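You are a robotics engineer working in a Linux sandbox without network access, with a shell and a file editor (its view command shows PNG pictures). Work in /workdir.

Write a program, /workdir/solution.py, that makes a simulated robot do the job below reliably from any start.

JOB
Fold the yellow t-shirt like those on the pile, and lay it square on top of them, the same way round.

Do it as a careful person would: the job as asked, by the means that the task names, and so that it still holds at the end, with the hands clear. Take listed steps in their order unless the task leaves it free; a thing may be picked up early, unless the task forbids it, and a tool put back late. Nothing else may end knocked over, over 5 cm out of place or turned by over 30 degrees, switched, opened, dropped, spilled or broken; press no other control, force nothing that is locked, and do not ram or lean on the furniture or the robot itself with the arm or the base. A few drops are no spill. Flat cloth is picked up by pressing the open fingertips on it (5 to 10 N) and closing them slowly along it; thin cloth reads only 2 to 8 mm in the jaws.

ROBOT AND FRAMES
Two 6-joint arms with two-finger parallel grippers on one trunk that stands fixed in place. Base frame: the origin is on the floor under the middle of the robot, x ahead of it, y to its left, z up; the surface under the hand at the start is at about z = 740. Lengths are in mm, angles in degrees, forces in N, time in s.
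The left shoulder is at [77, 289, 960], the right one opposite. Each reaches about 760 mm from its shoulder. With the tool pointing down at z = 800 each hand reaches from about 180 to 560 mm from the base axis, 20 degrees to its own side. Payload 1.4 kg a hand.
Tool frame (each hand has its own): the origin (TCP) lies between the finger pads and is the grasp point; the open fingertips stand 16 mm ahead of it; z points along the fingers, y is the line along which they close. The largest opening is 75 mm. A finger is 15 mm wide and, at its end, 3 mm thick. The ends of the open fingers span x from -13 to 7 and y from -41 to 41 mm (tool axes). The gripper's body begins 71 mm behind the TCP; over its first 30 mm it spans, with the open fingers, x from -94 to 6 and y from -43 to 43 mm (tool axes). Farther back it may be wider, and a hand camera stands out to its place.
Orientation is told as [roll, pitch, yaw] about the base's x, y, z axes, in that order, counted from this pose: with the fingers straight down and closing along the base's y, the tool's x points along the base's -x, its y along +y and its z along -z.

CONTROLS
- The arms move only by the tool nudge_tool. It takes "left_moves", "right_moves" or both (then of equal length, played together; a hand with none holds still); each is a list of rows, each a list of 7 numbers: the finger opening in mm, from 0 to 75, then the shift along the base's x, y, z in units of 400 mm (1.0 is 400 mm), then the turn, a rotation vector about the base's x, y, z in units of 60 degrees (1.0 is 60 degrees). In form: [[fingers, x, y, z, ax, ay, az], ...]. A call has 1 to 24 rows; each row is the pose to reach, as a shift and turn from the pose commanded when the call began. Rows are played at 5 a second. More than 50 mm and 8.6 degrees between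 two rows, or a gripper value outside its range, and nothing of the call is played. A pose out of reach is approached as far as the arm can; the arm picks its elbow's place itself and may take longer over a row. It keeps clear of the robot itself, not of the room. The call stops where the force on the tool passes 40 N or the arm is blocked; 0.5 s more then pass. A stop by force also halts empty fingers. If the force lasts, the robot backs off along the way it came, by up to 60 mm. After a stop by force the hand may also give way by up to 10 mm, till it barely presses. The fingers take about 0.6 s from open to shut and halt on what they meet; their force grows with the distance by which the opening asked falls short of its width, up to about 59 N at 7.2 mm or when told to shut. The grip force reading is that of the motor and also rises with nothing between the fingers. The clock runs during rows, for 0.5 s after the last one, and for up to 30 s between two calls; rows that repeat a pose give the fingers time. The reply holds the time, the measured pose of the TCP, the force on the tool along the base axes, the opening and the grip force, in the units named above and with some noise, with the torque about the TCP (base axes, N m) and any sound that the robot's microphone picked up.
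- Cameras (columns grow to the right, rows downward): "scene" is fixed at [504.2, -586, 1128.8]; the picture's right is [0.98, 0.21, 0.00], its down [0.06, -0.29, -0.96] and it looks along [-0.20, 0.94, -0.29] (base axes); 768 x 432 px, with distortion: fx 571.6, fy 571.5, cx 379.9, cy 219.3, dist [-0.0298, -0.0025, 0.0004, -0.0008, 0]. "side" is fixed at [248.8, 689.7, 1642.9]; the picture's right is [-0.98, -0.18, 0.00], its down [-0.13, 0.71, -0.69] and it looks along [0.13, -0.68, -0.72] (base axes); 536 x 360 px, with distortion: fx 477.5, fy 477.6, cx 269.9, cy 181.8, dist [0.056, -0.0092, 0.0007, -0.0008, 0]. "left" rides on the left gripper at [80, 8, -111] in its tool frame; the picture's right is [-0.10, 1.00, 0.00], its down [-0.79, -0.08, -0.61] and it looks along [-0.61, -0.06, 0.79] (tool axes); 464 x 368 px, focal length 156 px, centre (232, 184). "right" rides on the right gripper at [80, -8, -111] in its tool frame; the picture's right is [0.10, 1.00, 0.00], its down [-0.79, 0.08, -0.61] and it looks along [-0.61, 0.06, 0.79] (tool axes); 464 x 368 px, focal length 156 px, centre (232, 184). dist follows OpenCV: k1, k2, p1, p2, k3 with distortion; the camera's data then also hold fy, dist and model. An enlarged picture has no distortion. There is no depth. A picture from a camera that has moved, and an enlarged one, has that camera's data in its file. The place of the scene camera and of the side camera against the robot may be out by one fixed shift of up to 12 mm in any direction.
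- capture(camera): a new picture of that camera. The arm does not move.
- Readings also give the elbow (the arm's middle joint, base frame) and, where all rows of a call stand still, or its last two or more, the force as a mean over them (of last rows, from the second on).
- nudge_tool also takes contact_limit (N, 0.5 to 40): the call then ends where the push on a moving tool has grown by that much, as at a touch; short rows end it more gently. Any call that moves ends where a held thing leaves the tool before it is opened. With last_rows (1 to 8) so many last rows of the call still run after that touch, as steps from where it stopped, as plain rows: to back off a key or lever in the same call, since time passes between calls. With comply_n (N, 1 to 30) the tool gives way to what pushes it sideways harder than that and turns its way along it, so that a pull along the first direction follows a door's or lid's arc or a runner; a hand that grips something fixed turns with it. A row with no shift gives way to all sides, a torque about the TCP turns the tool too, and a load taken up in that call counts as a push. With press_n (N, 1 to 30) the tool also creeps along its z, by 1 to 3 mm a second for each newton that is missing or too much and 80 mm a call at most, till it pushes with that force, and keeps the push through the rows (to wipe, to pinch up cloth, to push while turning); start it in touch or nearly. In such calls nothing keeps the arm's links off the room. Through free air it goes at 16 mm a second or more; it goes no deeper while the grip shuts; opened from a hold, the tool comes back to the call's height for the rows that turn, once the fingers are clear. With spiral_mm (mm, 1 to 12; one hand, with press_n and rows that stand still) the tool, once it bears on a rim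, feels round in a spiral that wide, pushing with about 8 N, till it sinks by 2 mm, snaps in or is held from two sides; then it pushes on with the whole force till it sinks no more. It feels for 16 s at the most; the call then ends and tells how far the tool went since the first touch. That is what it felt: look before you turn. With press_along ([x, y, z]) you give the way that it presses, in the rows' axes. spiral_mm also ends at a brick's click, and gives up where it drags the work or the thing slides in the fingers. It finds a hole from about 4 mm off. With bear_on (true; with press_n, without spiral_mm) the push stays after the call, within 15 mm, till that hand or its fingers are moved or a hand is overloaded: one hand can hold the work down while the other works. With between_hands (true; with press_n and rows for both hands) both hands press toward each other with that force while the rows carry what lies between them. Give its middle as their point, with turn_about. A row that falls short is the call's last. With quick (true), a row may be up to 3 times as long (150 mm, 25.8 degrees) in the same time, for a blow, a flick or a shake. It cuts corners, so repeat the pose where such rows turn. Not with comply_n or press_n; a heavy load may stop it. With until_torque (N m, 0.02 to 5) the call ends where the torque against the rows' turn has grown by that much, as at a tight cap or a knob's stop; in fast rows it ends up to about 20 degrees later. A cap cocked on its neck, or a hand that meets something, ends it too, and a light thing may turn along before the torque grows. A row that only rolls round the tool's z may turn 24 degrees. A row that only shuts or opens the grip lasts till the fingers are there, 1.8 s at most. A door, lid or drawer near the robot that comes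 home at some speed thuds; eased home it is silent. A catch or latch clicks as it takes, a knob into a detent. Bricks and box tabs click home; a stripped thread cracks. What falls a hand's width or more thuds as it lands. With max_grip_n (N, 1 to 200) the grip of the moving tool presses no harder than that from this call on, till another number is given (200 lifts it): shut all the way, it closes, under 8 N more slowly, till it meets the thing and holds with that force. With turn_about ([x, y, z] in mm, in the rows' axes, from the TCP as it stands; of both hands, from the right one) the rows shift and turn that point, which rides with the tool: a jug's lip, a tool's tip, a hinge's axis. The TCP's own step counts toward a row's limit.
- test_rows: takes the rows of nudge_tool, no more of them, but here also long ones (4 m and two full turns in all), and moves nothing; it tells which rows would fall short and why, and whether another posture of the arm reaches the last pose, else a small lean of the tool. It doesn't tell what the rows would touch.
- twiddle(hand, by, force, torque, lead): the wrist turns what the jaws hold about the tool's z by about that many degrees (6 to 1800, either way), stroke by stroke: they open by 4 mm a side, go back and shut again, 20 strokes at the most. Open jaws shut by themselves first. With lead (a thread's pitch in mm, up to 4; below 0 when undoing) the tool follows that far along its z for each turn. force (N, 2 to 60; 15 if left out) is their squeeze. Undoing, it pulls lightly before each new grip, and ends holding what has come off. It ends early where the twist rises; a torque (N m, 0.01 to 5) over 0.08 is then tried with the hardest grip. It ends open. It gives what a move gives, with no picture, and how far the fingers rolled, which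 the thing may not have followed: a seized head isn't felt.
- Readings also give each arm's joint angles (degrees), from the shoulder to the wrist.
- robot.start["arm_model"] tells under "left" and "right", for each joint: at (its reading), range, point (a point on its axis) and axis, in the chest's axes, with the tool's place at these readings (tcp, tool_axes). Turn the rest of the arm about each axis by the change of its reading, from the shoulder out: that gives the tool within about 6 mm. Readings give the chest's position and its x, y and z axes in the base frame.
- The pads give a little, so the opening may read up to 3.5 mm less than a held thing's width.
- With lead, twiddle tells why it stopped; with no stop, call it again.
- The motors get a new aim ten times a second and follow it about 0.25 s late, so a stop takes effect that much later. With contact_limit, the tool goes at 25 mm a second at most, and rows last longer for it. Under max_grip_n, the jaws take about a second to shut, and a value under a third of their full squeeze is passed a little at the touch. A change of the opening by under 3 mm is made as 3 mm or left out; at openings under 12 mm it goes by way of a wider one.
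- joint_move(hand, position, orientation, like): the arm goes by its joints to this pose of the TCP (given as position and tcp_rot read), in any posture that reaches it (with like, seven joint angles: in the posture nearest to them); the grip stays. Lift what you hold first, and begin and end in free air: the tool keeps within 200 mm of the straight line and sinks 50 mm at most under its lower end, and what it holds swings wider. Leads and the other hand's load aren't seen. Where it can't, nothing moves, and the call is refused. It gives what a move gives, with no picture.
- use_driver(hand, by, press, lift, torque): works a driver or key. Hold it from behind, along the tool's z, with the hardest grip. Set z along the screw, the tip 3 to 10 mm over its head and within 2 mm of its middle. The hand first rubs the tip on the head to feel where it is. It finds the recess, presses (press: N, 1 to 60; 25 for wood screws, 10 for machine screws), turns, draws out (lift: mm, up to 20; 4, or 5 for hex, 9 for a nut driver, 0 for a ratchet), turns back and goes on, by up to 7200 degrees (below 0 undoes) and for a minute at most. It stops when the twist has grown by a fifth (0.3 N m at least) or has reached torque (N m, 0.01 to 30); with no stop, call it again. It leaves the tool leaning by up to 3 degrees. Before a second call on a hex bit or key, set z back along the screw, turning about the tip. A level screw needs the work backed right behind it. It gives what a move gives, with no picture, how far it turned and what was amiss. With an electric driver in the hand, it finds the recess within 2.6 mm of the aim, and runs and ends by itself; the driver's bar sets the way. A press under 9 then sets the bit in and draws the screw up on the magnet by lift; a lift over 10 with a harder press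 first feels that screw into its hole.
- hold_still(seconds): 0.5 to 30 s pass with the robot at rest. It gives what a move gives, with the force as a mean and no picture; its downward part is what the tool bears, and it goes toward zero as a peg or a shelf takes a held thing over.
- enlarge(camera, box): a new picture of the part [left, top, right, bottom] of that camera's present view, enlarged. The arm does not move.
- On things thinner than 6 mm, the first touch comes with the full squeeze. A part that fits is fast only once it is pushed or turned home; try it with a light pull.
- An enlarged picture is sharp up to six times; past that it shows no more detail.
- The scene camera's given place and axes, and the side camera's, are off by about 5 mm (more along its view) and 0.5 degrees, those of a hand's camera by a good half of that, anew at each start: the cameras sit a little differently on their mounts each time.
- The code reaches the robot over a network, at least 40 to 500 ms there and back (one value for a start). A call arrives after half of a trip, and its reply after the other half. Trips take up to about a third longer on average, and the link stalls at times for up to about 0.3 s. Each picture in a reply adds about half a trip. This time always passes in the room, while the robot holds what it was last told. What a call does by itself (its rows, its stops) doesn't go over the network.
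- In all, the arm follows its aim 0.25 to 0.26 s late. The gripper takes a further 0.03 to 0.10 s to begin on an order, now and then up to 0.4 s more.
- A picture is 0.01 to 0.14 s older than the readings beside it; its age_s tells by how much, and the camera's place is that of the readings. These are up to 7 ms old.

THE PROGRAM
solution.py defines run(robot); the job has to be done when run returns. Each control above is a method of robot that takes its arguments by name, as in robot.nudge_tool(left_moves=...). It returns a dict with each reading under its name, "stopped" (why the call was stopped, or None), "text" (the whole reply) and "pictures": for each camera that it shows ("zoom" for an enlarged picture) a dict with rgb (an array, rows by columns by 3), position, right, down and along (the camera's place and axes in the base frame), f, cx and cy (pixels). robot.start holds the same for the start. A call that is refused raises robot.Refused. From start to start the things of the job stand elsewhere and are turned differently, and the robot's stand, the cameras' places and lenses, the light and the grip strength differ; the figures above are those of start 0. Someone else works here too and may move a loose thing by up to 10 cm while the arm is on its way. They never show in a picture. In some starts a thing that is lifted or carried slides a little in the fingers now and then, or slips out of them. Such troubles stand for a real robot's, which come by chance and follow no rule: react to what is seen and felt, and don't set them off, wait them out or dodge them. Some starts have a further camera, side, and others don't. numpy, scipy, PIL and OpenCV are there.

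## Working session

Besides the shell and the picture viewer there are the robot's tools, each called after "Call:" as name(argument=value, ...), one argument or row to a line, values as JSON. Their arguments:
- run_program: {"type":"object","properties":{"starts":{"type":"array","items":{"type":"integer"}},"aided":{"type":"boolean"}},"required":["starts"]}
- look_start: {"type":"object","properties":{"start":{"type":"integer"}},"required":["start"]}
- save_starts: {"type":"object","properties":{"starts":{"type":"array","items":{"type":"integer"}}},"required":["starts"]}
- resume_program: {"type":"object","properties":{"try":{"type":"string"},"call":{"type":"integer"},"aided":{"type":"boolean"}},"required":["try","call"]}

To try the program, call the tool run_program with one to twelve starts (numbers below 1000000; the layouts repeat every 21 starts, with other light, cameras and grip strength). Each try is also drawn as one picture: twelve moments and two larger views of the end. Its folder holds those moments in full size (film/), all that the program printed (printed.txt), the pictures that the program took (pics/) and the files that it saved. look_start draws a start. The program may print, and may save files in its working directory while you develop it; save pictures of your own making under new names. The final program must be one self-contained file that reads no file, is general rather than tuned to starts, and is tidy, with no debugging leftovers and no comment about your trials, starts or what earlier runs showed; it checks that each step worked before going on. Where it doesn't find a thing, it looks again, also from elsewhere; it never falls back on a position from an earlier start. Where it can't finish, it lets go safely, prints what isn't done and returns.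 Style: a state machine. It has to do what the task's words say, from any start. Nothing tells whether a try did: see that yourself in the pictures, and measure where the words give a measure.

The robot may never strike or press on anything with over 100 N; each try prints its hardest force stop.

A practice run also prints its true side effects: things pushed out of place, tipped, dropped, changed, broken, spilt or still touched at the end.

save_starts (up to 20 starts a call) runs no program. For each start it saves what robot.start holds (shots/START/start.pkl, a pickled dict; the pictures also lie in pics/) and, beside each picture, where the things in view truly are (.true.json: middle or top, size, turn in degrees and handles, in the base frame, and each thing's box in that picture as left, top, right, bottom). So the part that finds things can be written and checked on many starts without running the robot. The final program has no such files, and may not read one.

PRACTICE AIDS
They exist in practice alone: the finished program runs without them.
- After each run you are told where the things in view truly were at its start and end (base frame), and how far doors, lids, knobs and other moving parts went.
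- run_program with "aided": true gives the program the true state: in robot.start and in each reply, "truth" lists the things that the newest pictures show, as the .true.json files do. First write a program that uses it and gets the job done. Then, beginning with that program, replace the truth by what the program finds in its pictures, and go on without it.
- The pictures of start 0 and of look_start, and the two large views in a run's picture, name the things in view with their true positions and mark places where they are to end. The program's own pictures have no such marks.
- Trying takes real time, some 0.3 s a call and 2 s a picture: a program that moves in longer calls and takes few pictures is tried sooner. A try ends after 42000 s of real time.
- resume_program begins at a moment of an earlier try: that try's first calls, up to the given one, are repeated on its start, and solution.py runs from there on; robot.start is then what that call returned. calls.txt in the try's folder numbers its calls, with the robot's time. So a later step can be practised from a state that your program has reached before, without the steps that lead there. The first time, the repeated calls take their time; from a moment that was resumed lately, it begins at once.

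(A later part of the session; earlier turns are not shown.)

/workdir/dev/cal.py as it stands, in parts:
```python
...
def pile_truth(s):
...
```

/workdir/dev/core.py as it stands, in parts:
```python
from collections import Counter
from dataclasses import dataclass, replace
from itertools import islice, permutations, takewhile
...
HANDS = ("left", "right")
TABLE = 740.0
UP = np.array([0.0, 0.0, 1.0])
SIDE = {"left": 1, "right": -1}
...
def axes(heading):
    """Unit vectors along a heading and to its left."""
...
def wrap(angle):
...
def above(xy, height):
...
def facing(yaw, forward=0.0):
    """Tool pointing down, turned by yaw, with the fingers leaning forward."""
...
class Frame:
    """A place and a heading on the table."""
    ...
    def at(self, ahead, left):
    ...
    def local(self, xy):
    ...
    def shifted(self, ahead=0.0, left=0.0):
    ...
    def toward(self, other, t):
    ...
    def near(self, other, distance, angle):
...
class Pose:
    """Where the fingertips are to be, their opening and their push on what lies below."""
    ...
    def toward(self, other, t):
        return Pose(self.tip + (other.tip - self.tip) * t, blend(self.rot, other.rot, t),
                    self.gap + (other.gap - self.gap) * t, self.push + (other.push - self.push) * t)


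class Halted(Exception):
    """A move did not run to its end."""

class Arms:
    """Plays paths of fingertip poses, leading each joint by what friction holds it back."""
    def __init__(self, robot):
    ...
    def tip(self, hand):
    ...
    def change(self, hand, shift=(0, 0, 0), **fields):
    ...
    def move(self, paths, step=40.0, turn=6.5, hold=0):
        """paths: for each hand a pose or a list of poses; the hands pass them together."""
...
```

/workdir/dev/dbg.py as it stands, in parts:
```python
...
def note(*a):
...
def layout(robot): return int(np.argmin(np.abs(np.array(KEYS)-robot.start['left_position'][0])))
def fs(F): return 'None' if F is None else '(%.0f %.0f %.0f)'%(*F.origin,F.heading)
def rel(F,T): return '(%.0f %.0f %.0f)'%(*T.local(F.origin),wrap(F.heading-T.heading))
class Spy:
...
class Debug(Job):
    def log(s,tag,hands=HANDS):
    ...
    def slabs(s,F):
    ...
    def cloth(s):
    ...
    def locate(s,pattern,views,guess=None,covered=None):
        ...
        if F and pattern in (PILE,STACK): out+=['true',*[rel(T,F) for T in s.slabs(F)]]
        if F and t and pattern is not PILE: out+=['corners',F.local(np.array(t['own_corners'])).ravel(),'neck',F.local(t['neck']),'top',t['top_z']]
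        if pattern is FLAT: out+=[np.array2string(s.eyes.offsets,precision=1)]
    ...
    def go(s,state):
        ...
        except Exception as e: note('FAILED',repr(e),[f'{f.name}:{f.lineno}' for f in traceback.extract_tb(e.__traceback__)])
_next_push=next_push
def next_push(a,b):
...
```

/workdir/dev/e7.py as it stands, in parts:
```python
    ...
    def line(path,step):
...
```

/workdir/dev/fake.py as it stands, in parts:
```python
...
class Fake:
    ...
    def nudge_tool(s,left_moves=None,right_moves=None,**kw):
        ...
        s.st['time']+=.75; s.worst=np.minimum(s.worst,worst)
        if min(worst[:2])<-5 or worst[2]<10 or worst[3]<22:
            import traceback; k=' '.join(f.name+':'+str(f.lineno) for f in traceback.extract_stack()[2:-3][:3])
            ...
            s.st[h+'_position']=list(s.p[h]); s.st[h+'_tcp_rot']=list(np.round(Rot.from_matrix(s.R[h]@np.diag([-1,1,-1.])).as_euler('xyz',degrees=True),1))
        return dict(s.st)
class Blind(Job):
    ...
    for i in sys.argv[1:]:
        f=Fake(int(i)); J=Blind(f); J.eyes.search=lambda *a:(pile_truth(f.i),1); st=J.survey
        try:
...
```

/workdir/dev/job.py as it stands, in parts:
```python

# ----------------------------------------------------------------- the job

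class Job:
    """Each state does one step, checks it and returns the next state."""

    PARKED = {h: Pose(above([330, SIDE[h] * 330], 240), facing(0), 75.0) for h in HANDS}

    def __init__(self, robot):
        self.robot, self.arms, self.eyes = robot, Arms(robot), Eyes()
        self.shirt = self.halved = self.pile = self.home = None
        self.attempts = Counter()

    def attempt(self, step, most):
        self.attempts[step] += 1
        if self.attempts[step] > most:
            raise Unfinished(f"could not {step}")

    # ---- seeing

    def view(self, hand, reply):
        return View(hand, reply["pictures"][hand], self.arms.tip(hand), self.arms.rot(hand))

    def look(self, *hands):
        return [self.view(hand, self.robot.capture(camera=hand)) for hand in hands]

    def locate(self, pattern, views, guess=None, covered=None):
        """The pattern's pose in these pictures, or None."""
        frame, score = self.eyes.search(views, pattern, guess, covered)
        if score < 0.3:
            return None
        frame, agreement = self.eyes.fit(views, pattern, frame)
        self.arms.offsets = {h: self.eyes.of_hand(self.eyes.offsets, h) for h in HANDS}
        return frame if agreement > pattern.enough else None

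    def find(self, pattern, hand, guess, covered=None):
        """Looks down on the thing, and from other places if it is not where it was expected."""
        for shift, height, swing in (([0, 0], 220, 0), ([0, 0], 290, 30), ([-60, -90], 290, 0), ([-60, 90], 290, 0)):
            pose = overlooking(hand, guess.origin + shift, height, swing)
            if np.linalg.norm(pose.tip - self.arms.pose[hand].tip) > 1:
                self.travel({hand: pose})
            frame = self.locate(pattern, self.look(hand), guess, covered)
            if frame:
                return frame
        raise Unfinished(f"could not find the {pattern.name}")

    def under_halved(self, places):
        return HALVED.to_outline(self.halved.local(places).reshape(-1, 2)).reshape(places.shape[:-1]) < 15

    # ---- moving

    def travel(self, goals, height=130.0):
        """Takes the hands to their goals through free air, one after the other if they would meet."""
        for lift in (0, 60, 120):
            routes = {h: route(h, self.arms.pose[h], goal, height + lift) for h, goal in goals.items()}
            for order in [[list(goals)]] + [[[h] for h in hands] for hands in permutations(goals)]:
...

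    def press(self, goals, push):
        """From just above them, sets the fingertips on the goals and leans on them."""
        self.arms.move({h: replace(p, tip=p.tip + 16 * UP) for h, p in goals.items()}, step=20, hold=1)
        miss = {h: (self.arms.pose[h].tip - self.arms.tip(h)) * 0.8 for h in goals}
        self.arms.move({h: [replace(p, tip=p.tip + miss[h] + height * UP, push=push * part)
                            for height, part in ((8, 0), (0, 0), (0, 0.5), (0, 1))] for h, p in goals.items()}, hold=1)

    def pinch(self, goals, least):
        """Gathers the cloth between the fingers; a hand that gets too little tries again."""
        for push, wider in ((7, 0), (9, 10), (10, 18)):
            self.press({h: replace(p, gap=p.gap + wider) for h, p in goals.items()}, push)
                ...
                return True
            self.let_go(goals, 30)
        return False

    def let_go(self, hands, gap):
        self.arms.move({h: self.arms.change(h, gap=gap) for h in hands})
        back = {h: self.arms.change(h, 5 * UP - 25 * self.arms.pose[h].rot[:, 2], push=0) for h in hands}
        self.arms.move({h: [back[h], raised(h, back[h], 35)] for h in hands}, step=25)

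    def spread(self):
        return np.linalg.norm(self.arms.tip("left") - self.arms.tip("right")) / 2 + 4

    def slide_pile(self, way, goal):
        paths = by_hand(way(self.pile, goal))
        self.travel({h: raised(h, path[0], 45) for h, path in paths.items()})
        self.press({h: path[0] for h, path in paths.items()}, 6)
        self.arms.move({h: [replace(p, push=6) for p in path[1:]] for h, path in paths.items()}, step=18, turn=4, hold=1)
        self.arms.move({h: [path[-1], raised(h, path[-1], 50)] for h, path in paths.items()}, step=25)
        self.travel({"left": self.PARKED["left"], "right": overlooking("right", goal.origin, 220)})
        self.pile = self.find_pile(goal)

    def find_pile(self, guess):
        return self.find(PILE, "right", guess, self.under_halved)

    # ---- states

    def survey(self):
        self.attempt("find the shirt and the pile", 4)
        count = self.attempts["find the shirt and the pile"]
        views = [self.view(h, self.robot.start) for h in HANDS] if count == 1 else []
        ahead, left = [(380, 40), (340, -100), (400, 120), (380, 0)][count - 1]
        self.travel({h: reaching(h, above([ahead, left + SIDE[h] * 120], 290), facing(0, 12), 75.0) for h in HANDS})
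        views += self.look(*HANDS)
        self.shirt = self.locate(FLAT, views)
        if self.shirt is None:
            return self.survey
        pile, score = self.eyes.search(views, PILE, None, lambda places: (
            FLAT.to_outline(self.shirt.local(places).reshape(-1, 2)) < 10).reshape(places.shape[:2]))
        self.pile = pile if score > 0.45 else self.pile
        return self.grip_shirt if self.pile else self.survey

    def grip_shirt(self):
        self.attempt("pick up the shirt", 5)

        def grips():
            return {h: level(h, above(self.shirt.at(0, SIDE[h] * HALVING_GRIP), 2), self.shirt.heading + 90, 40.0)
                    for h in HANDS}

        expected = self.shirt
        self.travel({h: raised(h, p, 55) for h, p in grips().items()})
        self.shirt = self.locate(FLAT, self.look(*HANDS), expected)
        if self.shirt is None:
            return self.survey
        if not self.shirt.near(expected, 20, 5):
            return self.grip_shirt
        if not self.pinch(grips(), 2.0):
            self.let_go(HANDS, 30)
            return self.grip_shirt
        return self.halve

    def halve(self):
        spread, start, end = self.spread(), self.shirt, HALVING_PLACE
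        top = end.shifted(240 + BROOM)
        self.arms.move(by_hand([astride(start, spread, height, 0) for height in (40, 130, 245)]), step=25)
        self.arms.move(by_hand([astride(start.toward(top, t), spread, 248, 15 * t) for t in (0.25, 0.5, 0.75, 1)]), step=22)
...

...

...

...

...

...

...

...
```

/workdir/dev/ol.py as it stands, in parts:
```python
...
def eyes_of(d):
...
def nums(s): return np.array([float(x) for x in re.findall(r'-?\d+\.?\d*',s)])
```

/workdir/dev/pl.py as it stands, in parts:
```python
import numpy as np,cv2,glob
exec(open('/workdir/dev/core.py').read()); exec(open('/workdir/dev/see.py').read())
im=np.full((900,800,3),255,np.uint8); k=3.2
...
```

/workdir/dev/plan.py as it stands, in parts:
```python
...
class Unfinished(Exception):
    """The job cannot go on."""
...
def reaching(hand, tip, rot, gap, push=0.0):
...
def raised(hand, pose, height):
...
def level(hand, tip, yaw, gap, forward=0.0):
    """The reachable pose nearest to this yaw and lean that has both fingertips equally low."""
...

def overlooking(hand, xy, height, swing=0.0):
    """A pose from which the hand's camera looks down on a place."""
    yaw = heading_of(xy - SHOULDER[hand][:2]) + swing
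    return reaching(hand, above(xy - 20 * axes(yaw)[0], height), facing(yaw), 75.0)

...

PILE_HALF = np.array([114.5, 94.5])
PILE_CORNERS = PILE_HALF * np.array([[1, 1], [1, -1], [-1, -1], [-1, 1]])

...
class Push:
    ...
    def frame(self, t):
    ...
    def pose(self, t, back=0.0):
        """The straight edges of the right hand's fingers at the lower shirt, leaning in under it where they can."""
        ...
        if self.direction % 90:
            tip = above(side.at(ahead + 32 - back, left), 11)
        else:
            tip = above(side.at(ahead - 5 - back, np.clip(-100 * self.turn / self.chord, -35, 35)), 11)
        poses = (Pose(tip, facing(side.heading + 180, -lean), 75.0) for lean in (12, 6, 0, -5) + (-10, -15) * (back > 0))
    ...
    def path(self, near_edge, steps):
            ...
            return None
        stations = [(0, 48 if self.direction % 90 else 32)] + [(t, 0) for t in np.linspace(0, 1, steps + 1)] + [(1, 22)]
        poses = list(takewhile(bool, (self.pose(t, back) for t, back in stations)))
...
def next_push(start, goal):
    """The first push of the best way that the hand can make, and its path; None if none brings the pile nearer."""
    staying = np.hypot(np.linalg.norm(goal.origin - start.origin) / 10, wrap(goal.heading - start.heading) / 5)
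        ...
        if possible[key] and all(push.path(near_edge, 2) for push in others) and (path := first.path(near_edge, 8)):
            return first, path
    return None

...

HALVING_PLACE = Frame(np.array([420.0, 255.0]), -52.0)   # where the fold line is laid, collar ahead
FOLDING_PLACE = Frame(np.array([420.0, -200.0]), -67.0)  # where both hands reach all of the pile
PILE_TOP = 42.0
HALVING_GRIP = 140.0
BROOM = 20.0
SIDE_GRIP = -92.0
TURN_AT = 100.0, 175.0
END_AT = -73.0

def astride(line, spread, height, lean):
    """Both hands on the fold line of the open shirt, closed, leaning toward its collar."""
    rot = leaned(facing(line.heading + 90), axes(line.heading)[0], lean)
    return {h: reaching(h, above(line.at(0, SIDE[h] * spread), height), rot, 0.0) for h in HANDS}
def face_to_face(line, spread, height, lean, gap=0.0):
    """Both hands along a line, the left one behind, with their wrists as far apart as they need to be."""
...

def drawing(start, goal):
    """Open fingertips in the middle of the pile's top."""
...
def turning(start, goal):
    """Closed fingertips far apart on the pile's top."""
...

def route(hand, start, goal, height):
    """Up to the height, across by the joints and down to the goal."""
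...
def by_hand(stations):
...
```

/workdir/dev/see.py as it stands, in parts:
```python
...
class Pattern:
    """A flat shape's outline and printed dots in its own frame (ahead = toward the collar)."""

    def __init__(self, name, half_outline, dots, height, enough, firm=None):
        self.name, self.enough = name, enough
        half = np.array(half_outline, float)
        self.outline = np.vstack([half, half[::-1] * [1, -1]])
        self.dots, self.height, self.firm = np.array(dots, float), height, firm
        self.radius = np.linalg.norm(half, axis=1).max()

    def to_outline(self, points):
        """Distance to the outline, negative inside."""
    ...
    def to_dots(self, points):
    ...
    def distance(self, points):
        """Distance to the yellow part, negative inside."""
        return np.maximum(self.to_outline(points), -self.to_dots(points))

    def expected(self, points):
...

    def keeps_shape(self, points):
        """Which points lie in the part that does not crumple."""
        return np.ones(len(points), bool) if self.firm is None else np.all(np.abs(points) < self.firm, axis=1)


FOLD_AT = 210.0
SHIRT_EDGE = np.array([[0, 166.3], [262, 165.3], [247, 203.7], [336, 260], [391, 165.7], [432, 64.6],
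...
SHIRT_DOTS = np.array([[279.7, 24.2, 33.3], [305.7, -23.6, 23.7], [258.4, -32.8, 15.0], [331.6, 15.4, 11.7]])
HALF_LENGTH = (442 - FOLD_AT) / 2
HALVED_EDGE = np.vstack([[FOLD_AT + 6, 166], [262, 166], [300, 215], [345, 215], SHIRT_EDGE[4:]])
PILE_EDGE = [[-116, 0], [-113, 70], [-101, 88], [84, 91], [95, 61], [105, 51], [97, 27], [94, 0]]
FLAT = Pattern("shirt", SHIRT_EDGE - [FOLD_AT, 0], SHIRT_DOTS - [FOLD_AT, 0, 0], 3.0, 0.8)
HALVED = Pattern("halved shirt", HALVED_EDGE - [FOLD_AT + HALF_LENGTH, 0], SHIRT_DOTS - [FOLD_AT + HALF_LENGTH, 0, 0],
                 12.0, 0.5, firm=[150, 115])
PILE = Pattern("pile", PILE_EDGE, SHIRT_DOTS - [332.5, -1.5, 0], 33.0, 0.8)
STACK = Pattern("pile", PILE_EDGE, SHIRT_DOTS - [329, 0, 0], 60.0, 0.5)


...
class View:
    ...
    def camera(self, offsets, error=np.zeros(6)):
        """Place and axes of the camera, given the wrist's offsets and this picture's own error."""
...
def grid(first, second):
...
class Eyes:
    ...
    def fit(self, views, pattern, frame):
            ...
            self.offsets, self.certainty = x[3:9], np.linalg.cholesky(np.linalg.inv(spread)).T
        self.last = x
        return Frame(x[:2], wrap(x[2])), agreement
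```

```bash
cd /workdir; mkdir -p dev/v14; cp dev/core.py dev/see.py dev/plan.py dev/job.py dev/v14/
python3 - <<'EOF'
import re
p='/workdir/dev/see.py'; s=open(p).read()
s=s.replace('''    def __init__(self, name, half_outline, dots, height, enough, firm=None):
        self.name, self.enough = name, enough
        half = np.array(half_outline, float)
        self.outline = np.vstack([half, half[::-1] * [1, -1]])
        self.dots, self.height, self.firm = np.array(dots, float), height, firm
''','''    def __init__(self, name, half_outline, dots, height, enough, fit_to=("outline", "dots"), firm=(np.inf, np.inf)):
        self.name, self.enough, self.fit_to = name, enough, fit_to
        half = np.array(half_outline, float)
        self.outline = np.vstack([half, half[::-1] * [1, -1]])
        self.dots, self.height, self.firm = np.array(dots, float), height, firm
''')
s=s.replace('''        return np.maximum(self.to_outline(points), -self.to_dots(points))
''','''        distances = {"outline": self.to_outline(points), "dots": -self.to_dots(points)}
        return np.max([distances[part] for part in self.fit_to], axis=0)
''')
s=s.replace('''        return np.ones(len(points), bool) if self.firm is None else np.all(np.abs(points) < self.firm, axis=1)
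''','''        return np.all(np.abs(points) < self.firm, axis=1)
''')
s=s.replace('FOLD_AT = 210.0','FOLD_AT = 218.0').replace('[[FOLD_AT + 6, 166]','[[FOLD_AT, 166]')
s=s.replace('''STACK = Pattern("pile", PILE_EDGE, SHIRT_DOTS - [329, 0, 0], 60.0, 0.5)
''','''STACK = Pattern("pile", STACK_EDGE, HALVED.dots, 55.0, 0.35, fit_to=["outline"])
PRINT = Pattern("print", STACK_EDGE, HALVED.dots, 66.0, 0.5, fit_to=["dots"])
''').replace('FLAT = Pattern(','STACK_EDGE = [[-115, 0], [-115, 70], [-108, 92], [88, 92], [100, 61], [109, 52], [102, 27], [99, 0]]\nFLAT = Pattern(')
s=s.replace('        self.last = x\n','')
s+='''
    def overhang(self, view, frame):
        """How far yellow cloth stands out beyond a pile that lies at this frame."""
        cells = grid(*2 * [np.arange(-200.0, 201.0, 2.0)])
        yellow = view.evidence(self.camera(view), frame.at(cells[..., 0], cells[..., 1]), STACK.height) > 0
        return (np.abs(cells) - PILE_HALF).max(-1)[ndimage.binary_opening(yellow, iterations=2)].max(initial=-99)
'''
s=s.replace('PILE_EDGE = ','PILE_HALF = np.array([114.5, 94.5])\nPILE_EDGE = ',1)
open(p,'w').write(s)
p='/workdir/dev/plan.py'; s=open(p).read()
s=s.replace('PILE_HALF = np.array([114.5, 94.5])\n','PUSH_HEIGHT = 14.0\n').replace('left), 11)','left), PUSH_HEIGHT)').replace('-35, 35)), 11)','-35, 35)), PUSH_HEIGHT)')
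s=s.replace('''    return reaching(hand, above(xy - 20 * axes(yaw)[0], height), facing(yaw), 75.0)''','''    return reaching(hand, above(xy + 10 * axes(yaw)[0], height), facing(yaw), 75.0)''')
open(p,'w').write(s)
EOF
cat > dev/vt5.py <<'EOF'
exec(open('/workdir/dev/ol.py').read())
for s in (0,1,2,3,4,5,7,9,11,15,16,20):
    d=f'runs/014_start{s}'; E,P,L=eyes_of(d); out=[]
    for k,m in enumerate(re.finditer(r'see pile #(\d+) (\(.*?\)).*true (\(.*?\)) (\(.*?\)) corners',L)):
        n=int(m.group(1)); f=nums(m.group(2)); F=Frame(f[:2],f[2]); t=(nums(m.group(3))+nums(m.group(4)))/2; T=Frame(F.at(*t[:2]),F.heading+t[2])
        v=[view(P[n])]; G,sc=E.search(v,STACK,T); Q,a=E.fit(v,STACK,G); out+=['|',err(Q,T).round(),'%.2f %.2f'%(sc,a)]
        if k==0: R,a=E.fit(v,PRINT,G); first=['print',err(R,T).round(),'%.2f'%a,'over %.0f'%E.overhang(v[0],T)]
    print(s,*first,*out)
EOF
python3 dev/vt5.py
```

```text
0 print [ 8. 13.  2.] 0.89 over 10 | [2. 3. 0.] 0.65 0.62 | [1. 5. 1.] 0.68 0.72 | [0. 8. 2.] 0.67 0.71 | [-4.  1.  7.] 0.75 0.67
1 print [32.  3. -4.] 0.94 over 14 | [15.  3.  0.] 0.74 0.81 | [13.  4.  0.] 0.72 0.82 | [17.  3. -1.] 0.73 0.90
2 print [ 1. 15.  3.] 0.94 over 20 | [-9.  3. -0.] 0.77 0.89 | [-10.   9.   4.] 0.78 0.71
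3 print [-4. 23.  7.] 0.90 over 32 | [-9.  6. -1.] 0.69 0.66 | [-10.   7.   0.] 0.67 0.54 | [-18.  19.  15.] 0.73 0.63 | [-21.  14.  14.] 0.73 0.65
4 print [ 8. 16. -1.] 0.90 over 18 | [-5.  7. -1.] 0.71 0.81 | [-7.  7.  0.] 0.68 0.79 | [-10.   4.   3.] 0.74 0.81 | [-15.   8.  -1.] 0.72 0.80 | [-9.  8.  2.] 0.77 0.76
5 print [-19.  30.   7.] 0.89 over 44 | [-16.   7.  -1.] 0.66 0.64 | [-6.  8. -0.] 0.65 0.56 | [-8. 16.  5.] 0.57 0.60 | [-19.   8.  -0.] 0.56 0.66 | [-24.  12.  -1.] 0.53 0.58
7 print [18. -5. -0.] 1.00 over 16 | [10. -8. -2.] 0.80 0.86 | [ 3. -8. -1.] 0.81 0.90 | [ 3. -8. -1.] 0.84 0.90
9 print [ 8. 18.  2.] 1.00 over 20 | [-2.  1.  1.] 0.77 0.76 | [ 3.  5. -1.] 0.80 0.81 | [-1. 13. -0.] 0.79 0.80
11 print [-4. 33.  1.] 0.83 over 36 | [-5.  6. -1.] 0.62 0.65 | [-5.  5.  1.] 0.60 0.55 | [-13.  30.  10.] 0.56 0.47 | [-14.  29.  11.] 0.62 0.58
15 print [ 4. -0.  3.] 0.86 over 16 | [ -4. -12.   1.] 0.71 0.73
16 print [-3. 14. -4.] 0.90 over 18 | [-6.  9.  0.] 0.76 0.70 | [-9.  9. -0.] 0.77 0.73 | [-9.  8.  0.] 0.80 0.65
20 print [11. -0. -0.] 1.00 over 12 | [ 1. -3.  2.] 0.79 0.80 | [-1. -3.  2.] 0.77 0.93
```

```bash
cd /workdir; python3 - <<'EOF'
p='/workdir/dev/plan.py'; s=open(p).read()
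s=s.replace("48 if self.direction % 90 else 32","56 if self.direction % 90 else 40")
s=s[:s.index('HALVING_GRIP =')]+'''HALVING_GRIP = 150.0
BROOM = 20.0
SIDE_GRIP = -88.0
TURN_AT = 108.0, 162.0
END_AT = -76.0
LEAD = 25.0, 12.0, 2.0
END_LEAN = 15.0
'''+s[s.index('\n\ndef astride'):]
s=s.replace('''def drawing(''','''def halving(shirt, spread):
    """Lifts the shirt by its middle, turns it and sets it down backward, so that the hem ends under the collar."""
    top = HALVING_PLACE.shifted(240 + BROOM)
    lift = [(shirt, height, 0) for height in (40, 130, 245)]
    swing = [(shirt.toward(top, t), 248, 15 * t) for t in (0.25, 0.5, 0.75, 1)]
    lay = [(HALVING_PLACE.shifted(ahead), height, lean)
           for ahead, height, lean in ((200 + BROOM, 205, 22), (110 + BROOM / 2, 110, 22), (30, 35, 14), (0, 12, 8))]
    return [[astride(line, spread, height, lean) for line, height, lean in leg] for leg in (lift, swing, lay)]


def hoisting(line, base, spread):
    """Lifts the halved shirt by its right side till it hangs free."""
    return [face_to_face(line.shifted(0, left), spread, base + height, lean)
            for left, height, lean in ((12, 40, 0), (37, 130, 5), (47, 230, 12), (52, 365, 25))]


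def hanging_at(pile):
    """The line of the hands when the hanging sleeve is about to touch the pile."""
    return pile.shifted(GRIP_MIDDLE + LEAD[0], TURN_AT[0] + TURN_AT[1] - 375)


def bringing(line, pile, spread):
    """Takes the hanging shirt over the pile."""
    return [face_to_face(line.shifted(0, 52).toward(hanging_at(pile), t), spread, height, 25)
            for t, height in ((0.15, 412), (0.5, 415), (0.8, 412), (1, PILE_TOP + 365))]


def laying(pile, spread):
    """Down to the left, which lays the left side on the pile, then down to the right, which folds the front over it."""
    (turn, low), first = TURN_AT, hanging_at(pile)
    out = [(pile.local(first.origin)[1] + (turn - pile.local(first.origin)[1]) * t, 365 + (low - 365) * t, lead, 25 - 3 * t)
           for t, lead in ((0.5, LEAD[0]), (1, LEAD[1]))]
    back = [(turn + (END_AT - turn) * t, low + (12 - low) * t + bow, LEAD[1] + (LEAD[2] - LEAD[1]) * t, lean)
            for t, bow, lean in ((0.15, 12, 18), (0.5, 12, 15), (0.8, 2, END_LEAN), (1, 0, END_LEAN))]
    return [[face_to_face(pile.shifted(GRIP_MIDDLE + lead, left), spread, PILE_TOP + height, lean)
             for left, height, lead, lean in leg] for leg in (out, back)]


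def drawing(''').replace('BROOM = 20.0\n','BROOM = 20.0\nGRIP_MIDDLE, GRIP_SPREAD = -13.0, 79.0\n')
open(p,'w').write(s)

p='/workdir/dev/job.py'; s=open(p).read()
a=s.index('    def attempt('); b=s.index('    # ---- states')
head='''

# ----------------------------------------------------------------- the job

class Job:
    """Each state does one step, checks it and returns the next state."""

    PARKED = {h: Pose(above([330, SIDE[h] * 330], 240), facing(0), 75.0) for h in HANDS}

    def __init__(self, robot):
        self.robot, self.arms, self.eyes = robot, Arms(robot), Eyes()
        self.shirt = self.halved = self.grip_line = self.pile = self.home = None
        self.pile_moved = self.laid = False
        self.trail, self.attempts, self.undone = [], Counter(), []

    def run(self):
        state = self.survey
        while state:
            try:
                state = state()
            except (Halted, Unfinished, self.robot.Refused) as trouble:
                state = self.recover(state, trouble)
        for step in self.undone:
            print("Not done:", step)

    def recover(self, state, trouble):
        """Sets down what is held and frees the hands; then tries the step anew, or gives it up and tidies."""
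        with suppress(Halted, self.robot.Refused):
            self.set_down()
        with suppress(Halted, self.robot.Refused):
            self.let_go([h for h in HANDS if self.arms.pose[h].tip[2] < TABLE + 120], 30)
        self.attempts["recover"] += 1
        if not isinstance(trouble, Unfinished) and self.attempts["recover"] <= 6:
            return {self.halve: self.survey, self.fold_onto_pile: self.grip_halved}.get(state, state)
        self.undone.append(f"{state.__name__.replace('_', ' ')} ({trouble})")
        if state == self.park:
            return None
        return self.return_pile if self.pile_moved and state != self.return_pile else self.park

'''
mid=s[a:b]
mid=mid[:mid.index('    def find(')]+'''    def find(self, pattern, hand, guess, covered=None):
        """Looks down on the thing, and from other places if it is not where it was expected; gives pose and picture."""
        for shift, swing in (([0, 0], 0), ([0, 0], 30), ([-60, -90], 0), ([-60, 90], 0)):
            self.travel({h: overlooking(h, guess.origin + shift, swing) if h == hand else self.PARKED[h] for h in HANDS})
            views = self.look(hand)
            frame = self.locate(pattern, views, guess, covered)
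            if frame:
                return frame, views
        raise Unfinished(f"could not find the {pattern.name}")

    def find_pile(self):
        self.pile, views = self.find(STACK if self.laid else PILE, "right", self.pile, self.under_halved)
        return views

    def under_halved(self, places):
        return HALVED.covers(self.halved, places) & (not self.laid)

'''+mid[mid.index('    # ---- moving'):mid.index('    def spread(')]
mid=mid.replace('''        for lift in (0, 60, 120):
''','''        goals = {h: goal for h, goal in goals.items() if not self.arms.pose[h].same_as(goal)}
        if not goals:
            return
        for lift in (0, 60, 120):
''')
mid=mid.replace('''    def press(self, goals, push):
        """From just above them, sets the fingertips on the goals and leans on them."""
        self.arms.move({h: replace(p, tip=p.tip + 16 * UP) for h, p in goals.items()}, step=20, hold=1)
        miss = {h: (self.arms.pose[h].tip - self.arms.tip(h)) * 0.8 for h in goals}
''','''    def near_down(self, goals):
        """Lowers the fingertips to just above the goals; returns the shifts that make up for their misses."""
        self.arms.move({h: replace(p, tip=p.tip + 16 * UP) for h, p in goals.items()}, step=22, hold=1)
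        return {h: (self.arms.pose[h].tip - self.arms.tip(h)) * 0.8 for h in goals}

    def press(self, goals, push):
        """Sets the fingertips on the goals and leans on them."""
        miss = self.near_down(goals)
''')
mid=mid.replace('''    def let_go(self, hands, gap):
        self.arms.move({h: self.arms.change(h, gap=gap) for h in hands})
''','''    def let_go(self, hands, gap):
        self.trail = []
        self.arms.move({h: self.arms.change(h, gap=max(gap, self.arms.pose[h].gap)) for h in hands})
''')
mid+='''    def spread(self):
        """Half the distance between the hands that keeps the held cloth taut."""
        return np.linalg.norm(self.arms.tip("left") - self.arms.tip("right")) / 2 + 4

    def carry(self, stations, step):
        """Takes the held cloth through the stations and makes sure that both hands still have it."""
        self.trail = (self.trail or [dict(self.arms.pose)]) + stations
        self.arms.move(by_hand(stations), step=step)
        if min(map(self.arms.opening, HANDS)) < 1.2:
            raise Halted("the shirt slipped out of a hand")

    def set_down(self):
        """Takes held cloth back the way it came."""
        if self.trail:
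            reached = np.argmin([np.linalg.norm(s["left"].tip - self.arms.tip("left")) for s in self.trail])
            self.arms.move(by_hand(self.trail[reached::-1]), step=22)
            self.let_go(HANDS, 26)

'''
tail='''    # ---- states

    def survey(self):
        count = self.attempt("find the open shirt and the pile", 4)
        views = [self.view(h, self.robot.start) for h in HANDS] if count == 1 else []
        ahead, left = [(380, 40), (340, -100), (400, 120), (380, 0)][count - 1]
        self.travel({h: reaching(h, above([ahead, left + SIDE[h] * 120], 290), facing(0, 12), 75.0) for h in HANDS})
        views += self.look(*HANDS)
        self.shirt = self.locate(FLAT, views)
        if self.shirt is None:
            return self.survey
        pile, score = self.eyes.search(views, PILE, None, lambda places: FLAT.covers(self.shirt, places))
        self.pile = pile if score > 0.45 else self.pile
        return self.grip_shirt if self.pile else self.survey

    def grip_shirt(self):
        self.attempt("pick up the shirt", 5)
        expected = self.shirt
        self.travel({h: raised(h, p, 55) for h, p in middle_grips(expected).items()})
        self.shirt = self.locate(FLAT, self.look(*HANDS), expected)
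        if self.shirt is None:
            return self.survey
        if not self.shirt.near(expected, 20, 5):
            return self.grip_shirt
        return self.halve if self.pinch(middle_grips(self.shirt), 2.0) else self.grip_shirt

    def halve(self):
        for stations, step in zip(halving(self.shirt, self.spread()), (25, 22, 18)):
            self.carry(stations, step)
        self.let_go(HANDS, 26)
        self.halved = HALVING_PLACE.shifted(HALF_LENGTH - 8)
        return self.draw_pile

    def draw_pile(self):
        views = self.find_pile()
        if self.pile.near(FOLDING_PLACE, 22, 9):
            return self.grip_halved
        self.attempt("bring the pile within reach of both hands", 6)
        expected = self.pile
        self.travel({h: raised(h, path[0], 60) for h, path in sliding(expected)[0].items()})
        seen = self.locate(PILE, self.look("right"), expected, self.under_halved)
        if seen and not seen.near(expected, 20, 8):
            self.pile = seen
            return self.draw_pile
        if not self.pile_moved:
            self.home, self.pile_moved = self.pile, True
        paths, goal = sliding(expected)
        self.press({h: path[0] for h, path in paths.items()}, 6)
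        self.pile = expected.toward(goal, 0.5)
        self.arms.move({h: [replace(p, push=6) for p in path[1:]] for h, path in paths.items()}, step=18, turn=4, hold=1)
        self.pile = goal
        self.arms.move({h: [path[-1], raised(h, path[-1], 50)] for h, path in paths.items()}, step=25)
        return self.draw_pile

    def grip_halved(self):
        self.attempt("pick up the halved shirt", 5)
        expected, views = self.find(HALVED, "left", self.halved)
        self.travel({h: raised(h, p, 50) for h, p in side_grips(expected).items()})
        self.halved = self.locate(HALVED, views + self.look(*HANDS), expected) or expected
        self.grip_line = self.halved.shifted(GRIP_MIDDLE, SIDE_GRIP)
        return self.fold_onto_pile if self.pinch(side_grips(self.halved), 3.0) else self.grip_halved

    def fold_onto_pile(self):
        spread = self.spread()
        self.carry(hoisting(self.grip_line, 0, spread), 28)
        self.carry(bringing(self.grip_line, self.pile, spread), 25)
        self.look(*HANDS)
        for stations, step in zip(laying(self.pile, spread), (22, 16)):
            self.carry(stations, step)
        self.let_go(HANDS, 24)
        self.laid = True
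        return self.inspect

    def inspect(self):
        pile = self.pile
        views = self.find_pile()
        self.pile = pile
        return self.return_pile if self.pile_moved else self.park

    def return_pile(self):
        self.find_pile()
        if self.pile.near(self.home, 27, 16):
            return self.park
        self.attempt("put the pile back", 7)
        push, path = next_push(self.pile, self.home)
        self.travel({"right": raised("right", path[0], 85)})
        miss = self.near_down({"right": path[0]})["right"]
        path = [replace(p, tip=p.tip + miss * (k < 2)) for k, p in enumerate(path)]
        self.pile = push.frame(0.5)
        self.arms.move({"right": path[:-1]}, step=20, turn=6, hold=1)
        self.pile = push.frame(1)
        self.arms.move({"right": [path[-1], raised("right", path[-1], 85)]}, step=30)
        return self.return_pile

    def park(self):
        self.travel(self.PARKED)


def run(robot):
    Job(robot).run()
'''
mid=mid.replace('''            raise Unfinished(f"could not {step}")
''','''            raise Unfinished(f"could not {step}")
        return self.attempts[step]
''')
mid=mid.replace('''        """Gathers the cloth between the fingers; a hand that gets too little tries again."""
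''','''        """Gathers the cloth between the fingers; a hand that gets too little tries again, and if in vain both let go."""
''').replace('''            self.let_go(goals, 30)
        return False''','''            self.let_go(goals, 30)
        self.let_go(HANDS, 30)
        return False''')
open(p,'w').write(head+mid+tail)

p='/workdir/dev/plan.py'; s=open(p).read()
s=s.replace('''def overlooking(hand, xy, height, swing=0.0):''','''def overlooking(hand, xy, swing=0.0):''').replace('axes(yaw)[0], height), facing(yaw), 75.0)','axes(yaw)[0], 280), facing(yaw), 75.0)')
s=s.replace('''def astride(''','''def middle_grips(shirt):
    """Where the open shirt is pinched: on its fold line, near either side."""
    return {h: level(h, above(shirt.at(0, SIDE[h] * HALVING_GRIP), 2), shirt.heading + 90, 40.0) for h in HANDS}


def side_grips(halved):
    """Where the halved shirt is pinched: at either end of the line that becomes its right edge."""
    return {h: level(h, above(halved.at(GRIP_MIDDLE - SIDE[h] * GRIP_SPREAD, SIDE_GRIP), 4), halved.heading + yaw, 56.0, 18)
            for h, yaw in zip(HANDS, (0, 180))}


def astride(''')
s=s.replace('''def route(''','''def sliding(pile):
    """The hands' paths for the next move of the bare pile toward the folding place, and where it takes the pile."""
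    distance = np.linalg.norm(pile.origin - FOLDING_PLACE.origin)
    if distance < 50:
        return by_hand(turning(pile, FOLDING_PLACE)), FOLDING_PLACE
    most = np.degrees(distance / 200)
    goal = Frame(FOLDING_PLACE.origin, pile.heading + np.clip(wrap(FOLDING_PLACE.heading - pile.heading), -most, most))
    return by_hand(drawing(pile, goal)), goal


def route(''')
s=s.replace('''            return first, path
    return None''','''            return first, path
    raise Unfinished("found no way to push the pile")''').replace("and its path; None if none brings the pile nearer.","and its path.")
open(p,'w').write(s)

p='/workdir/dev/see.py'; s=open(p).read()
s=s.replace('''    def keeps_shape(''','''    def covers(self, frame, places):
        """Which of a grid of places lie under or right beside the shape."""
        return self.to_outline(frame.local(places).reshape(-1, 2)).reshape(places.shape[:-1]) < 12

    def keeps_shape(''')
open(p,'w').write(s)
p='/workdir/dev/core.py'; s=open(p).read()
s=s.replace('from dataclasses','from contextlib import suppress\nfrom dataclasses')
s=s.replace('''self.push + (other.push - self.push) * t)
''','''self.push + (other.push - self.push) * t)

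    def same_as(self, other):
        return np.allclose(self.tip, other.tip, atol=1) and np.allclose(self.rot, other.rot, atol=0.01)
''')
open(p,'w').write(s)
p='/workdir/dev/fake.py'; s=open(p).read()
s=s.replace("J.eyes.search=lambda *a:(pile_truth(f.i),1); st=J.survey","J.eyes.search=lambda *a:(pile_truth(f.i),1); st=J.survey").replace("return dict(s.st)","return dict(s.st,stopped=None,text='')")
open(p,'w').write(s)
EOF
python3 dev/fake.py 0 1 2 3 4 5 6 11 13 15 19
```

```text
0 137 [ 4.  4. 12. 34.]; 1 159 [ 3.  4. 12. 34.]; 2 116 [ 3.  4. 12. 34.]; 3 144 [ 3.  2. 10. 34.]; 4 129 [ 1.  3. 13. 34.]; 5 138 [ 4.  1. 12. 34.]; 6 117 [ 4.  3. 13. 34.]; 11 153 [ 3.  4. 13. 34.]; 13 122 [ 4.  4. 12. 34.]; 15 147 [ 4.  4. 12. 31.]; 19 141 [ 4.  4. 12. 34.]; 
```

```bash
cd /workdir; sed -i 's/worst\[2\]<10/worst[2]<19/' dev/fake.py; python3 dev/fake.py 0 3 4 6 16
```

```text
!!! 0 [  4.   6.  12. 103.] [536. 357. 761.] [287. 156. 752.] carry:138

!!! 0 [  6.  10.  12. 128.] [536. 357. 761.] [287. 156. 752.] let_go:127

!!! 0 [  4.  10.  17. 109.] [530. 357. 839.] [282. 151. 837.] let_go:129
0 137 [ 4.  4. 12. 34.]; 3 144 [ 3.  2. 10. 34.]; 4 129 [ 1.  3. 13. 34.]; 6 117 [ 4.  3. 13. 34.]; 16 116 [ 4.  2.  9. 34.]; 
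```

```bash
cd /workdir; sed -i 's/np.array(\[420.0, 255.0\])/np.array([428.0, 243.0])/; s/^HALVING_GRIP = 150.0/HALVING_GRIP = 145.0/' dev/plan.py; python3 dev/fake.py 0 1 2 3 4 5 6 7 8 9 10 11 12 13 14 15 16 17 18 19 20
```

```text
0 138 [ 3.  3. 23. 33.]; 1 159 [ 3.  3. 23. 33.]; 2 116 [ 3.  3. 23. 33.]; 3 144 [ 3.  2. 27. 33.]; 4 129 [ 1.  3. 23. 33.]; 5 138 [ 3.  1. 23. 33.]; 6 118 [ 4.  2. 21. 33.]; 7 101 [ 4.  3. 27. 32.]; 8 135 [ 3.  3. 27. 33.]; 9 132 [ 3.  3. 23. 33.]; 10 124 [ 3.  2. 22. 33.]; 11 153 [ 3.  3. 24. 33.]; 12 116 [ 4.  3. 26. 32.]; 13 122 [ 3.  3. 23. 33.]; 14 139 [ 1.  3. 23. 33.]; 15 147 [ 4.  3. 23. 33.]; 16 116 [ 4.  3. 21. 33.]; 17 119 [ 4.  3. 24. 33.]; 18 123 [ 4.  3. 23. 33.]; 19 141 [ 4.  3. 23. 33.]; 20 107 [ 4.  2. 23. 33.]; 
```

```bash
cd /workdir; for l in 30 40; do sed -i "s/^END_LEAN = .*/END_LEAN = $l.0/" dev/plan.py; python3 dev/fake.py 0 7 13; done; sed -i "s/^END_LEAN = .*/END_LEAN = 15.0/" dev/plan.py
python3 - <<'EOF'
p='/workdir/dev/dbg.py'; s=open(p).read()
s=s[:s.index('    def go(')]+'''    def recover(s,state,trouble):
        note('TROUBLE',state.__name__,repr(trouble)[:160],[f'{f.name}:{f.lineno}' for f in traceback.extract_tb(trouble.__traceback__)]); return Job.recover(s,state,trouble)
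    def go(s):
        try: s.run()
        except Exception as e: note('FAILED',repr(e),[f'{f.name}:{f.lineno}' for f in traceback.extract_tb(e.__traceback__)])
    def plan_view(s,view,F,name,z=60):
        cells=grid(np.arange(175,-175,-1.),np.arange(175,-175,-1.)); pos,turn=s.eyes.camera(view)
        loc=(np.dstack([F.at(cells[...,0],cells[...,1]),np.full(cells.shape[:2],TABLE+z)])-pos)@turn
        o=cv2.remap(view.rgb,(view.centre+view.focal*loc[...,:2]/loc[...,2:]).astype(np.float32),None,cv2.INTER_CUBIC)[:,:,::-1]
        o=np.clip(o*1.2,0,255).astype(np.uint8).copy()
        for T in s.slabs(F)[-1:] or [F]: cv2.polylines(o,[(175-F.local(T.at(*PILE_CORNERS.T)))[:,::-1].round().astype(np.int32)],True,(255,120,0),1)
        cv2.imwrite(name+'.png',o)
    def view(s,hand,reply):
        v=Job.view(s,hand,reply); v.rgb=np.asarray(reply['pictures'][hand]['rgb'],np.uint8); return v
def _named(n):
    def f(s): note('==',n); return getattr(Job,n)(s)
    f.__name__=n; return f
for _n in ('survey','grip_shirt','halve','draw_pile','grip_halved','fold_onto_pile','inspect','return_pile','park'): setattr(Debug,_n,_named(_n))
'''+s[s.index('_next_push=next_push'):]
s=s.replace("if F and t and pattern is not PILE:","if F and t and pattern in (FLAT,HALVED):")
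open(p,'w').write(s)
EOF
cat > dev/e10.py <<'EOF'
#      lead        top hr  end lean pat
VAR={0:((10,5,2),108,162,-76,15,0),1:((25,12,2),108,162,-76,15,1),2:((40,20,2),108,162,-76,15,0),
     3:((10,5,2),108,162,-76,30,1),4:((25,12,2),108,162,-76,30,0),5:((40,20,2),108,162,-76,30,1),
     6:((25,25,2),100,170,-76,15,0),8:((25,0,2),100,170,-76,15,1),11:((25,12,2),115,150,-76,15,0),
     13:((25,12,2),100,170,-76,30,1),15:((25,12,2),95,162,-70,30,0),19:((25,12,2),108,162,-82,30,0)}
class Try(Debug):
    def outside(s):
        for c in ('scene','side'):
            if c in s.robot.start['pictures']: s.robot.capture(camera=c)
    def measure(s,name):
        pile=s.pile; v=s.find_pile(); seen=s.pile; s.pile=pile; t=s.cloth(); T=s.slabs(pile)[-1]
        R,a=s.eyes.fit(v,PRINT,seen); s.plan_view(v[0],pile,name)
        note('ON',name,'pile err',rel(pile,T),'stack',rel(seen,T),'print',rel(R,T),'%.2f'%a,'over %.0f'%s.eyes.overhang(v[0],T),T.local(np.array(t['own_corners'])).ravel(),'neck',T.local(t['neck']),'centre',T.local(t['centre']),t['centre'][2],'top',t['top_z'])
        s.outside()
    def inspect(s):
        note('== inspect',fs(s.pile)); s.measure('fold')
        if s.pat:
            g=face_to_face(s.pile.shifted(-5,-68),70,PILE_TOP+10,0,60.0)
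            s.travel({h:raised(h,p,70) for h,p in g.items()}); s.press(g,4)
            s.arms.move({h:[p,raised(h,p,70)] for h,p in g.items()},step=20); s.measure('patted')
        return s.return_pile
def run(robot):
    global LEAD,TURN_AT,END_AT,END_LEAN
    V=VAR[layout(robot)]; note(V); LEAD=V[0]; TURN_AT=V[1:3]; END_AT,END_LEAN=V[3:5]
    J=Try(Spy(robot)); J.pat=V[5]; J.go(); J.log('end')
    for T in J.slabs(J.pile)[-1:]: note('END',fs(T),rel(T,J.home or T))
EOF
dev/mk.sh dev/core.py dev/see.py dev/plan.py dev/job.py dev/dbg.py dev/e10.py
```

```text
0 137 [ 3.  3. 23. 33.]; 
!!! 7 [ 51.   5.   5. 161.] [ 281. -144.  878.] [ 390. -336.  872.] let_go:129
7 101 [ 4.  3.  5. 32.]; 13 121 [ 3.  3. 23. 33.]; 
!!! 0 [ 42.   2.  11. 106.] [ 284. -138.  877.] [ 369. -324.  873.] let_go:129
0 138 [ 3.  2. 11. 33.]; 
!!! 7 [ 4.  5. 18. 32.] [ 292. -153.  810.] [ 387. -313.  802.] carry:138

!!! 7 [ 49.  12.  18. 146.] [ 292. -153.  810.] [ 387. -313.  802.] let_go:127
7 102 [ 4.  3. -4. 32.]; 13 122 [ 3.  2. 11. 33.]; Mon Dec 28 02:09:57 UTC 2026
```

```bash
cd /workdir; sed -i 's/np.array(\[420.0, -200.0\])/np.array([428.0, -196.0])/' dev/plan.py; sed -i "s/^END_LEAN = .*/END_LEAN = 27.0/" dev/plan.py; python3 dev/fake.py 0 3 4 5 7 13 15 19;  sed -i "s/^END_LEAN = .*/END_LEAN = 15.0/" dev/plan.py; sed -i 's/,30,\([01]\))/,27,\1)/g' dev/e10.py; head -4 dev/e10.py; dev/mk.sh dev/core.py dev/see.py dev/plan.py dev/job.py dev/dbg.py dev/e10.py
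```

```text
0 137 [ 3.  3. 23. 33.]; 3 129 [ 3.  3. 27. 33.]; 4 128 [ 4.  3. 24. 33.]; 5 138 [ 3.  1. 23. 33.]; 7 100 [ 4.  3. 27. 33.]; 13 120 [ 3.  3. 23. 33.]; 15 126 [ 4.  2. 23. 33.]; 19 141 [ 4.  3. 23. 33.]; #      lead        top hr  end lean pat
VAR={0:((10,5,2),108,162,-76,15,0),1:((25,12,2),108,162,-76,15,1),2:((40,20,2),108,162,-76,15,0),
     3:((10,5,2),108,162,-76,27,1),4:((25,12,2),108,162,-76,27,0),5:((40,20,2),108,162,-76,27,1),
     6:((25,25,2),100,170,-76,15,0),8:((25,0,2),100,170,-76,15,1),11:((25,12,2),115,150,-76,15,0),
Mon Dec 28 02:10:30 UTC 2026
```

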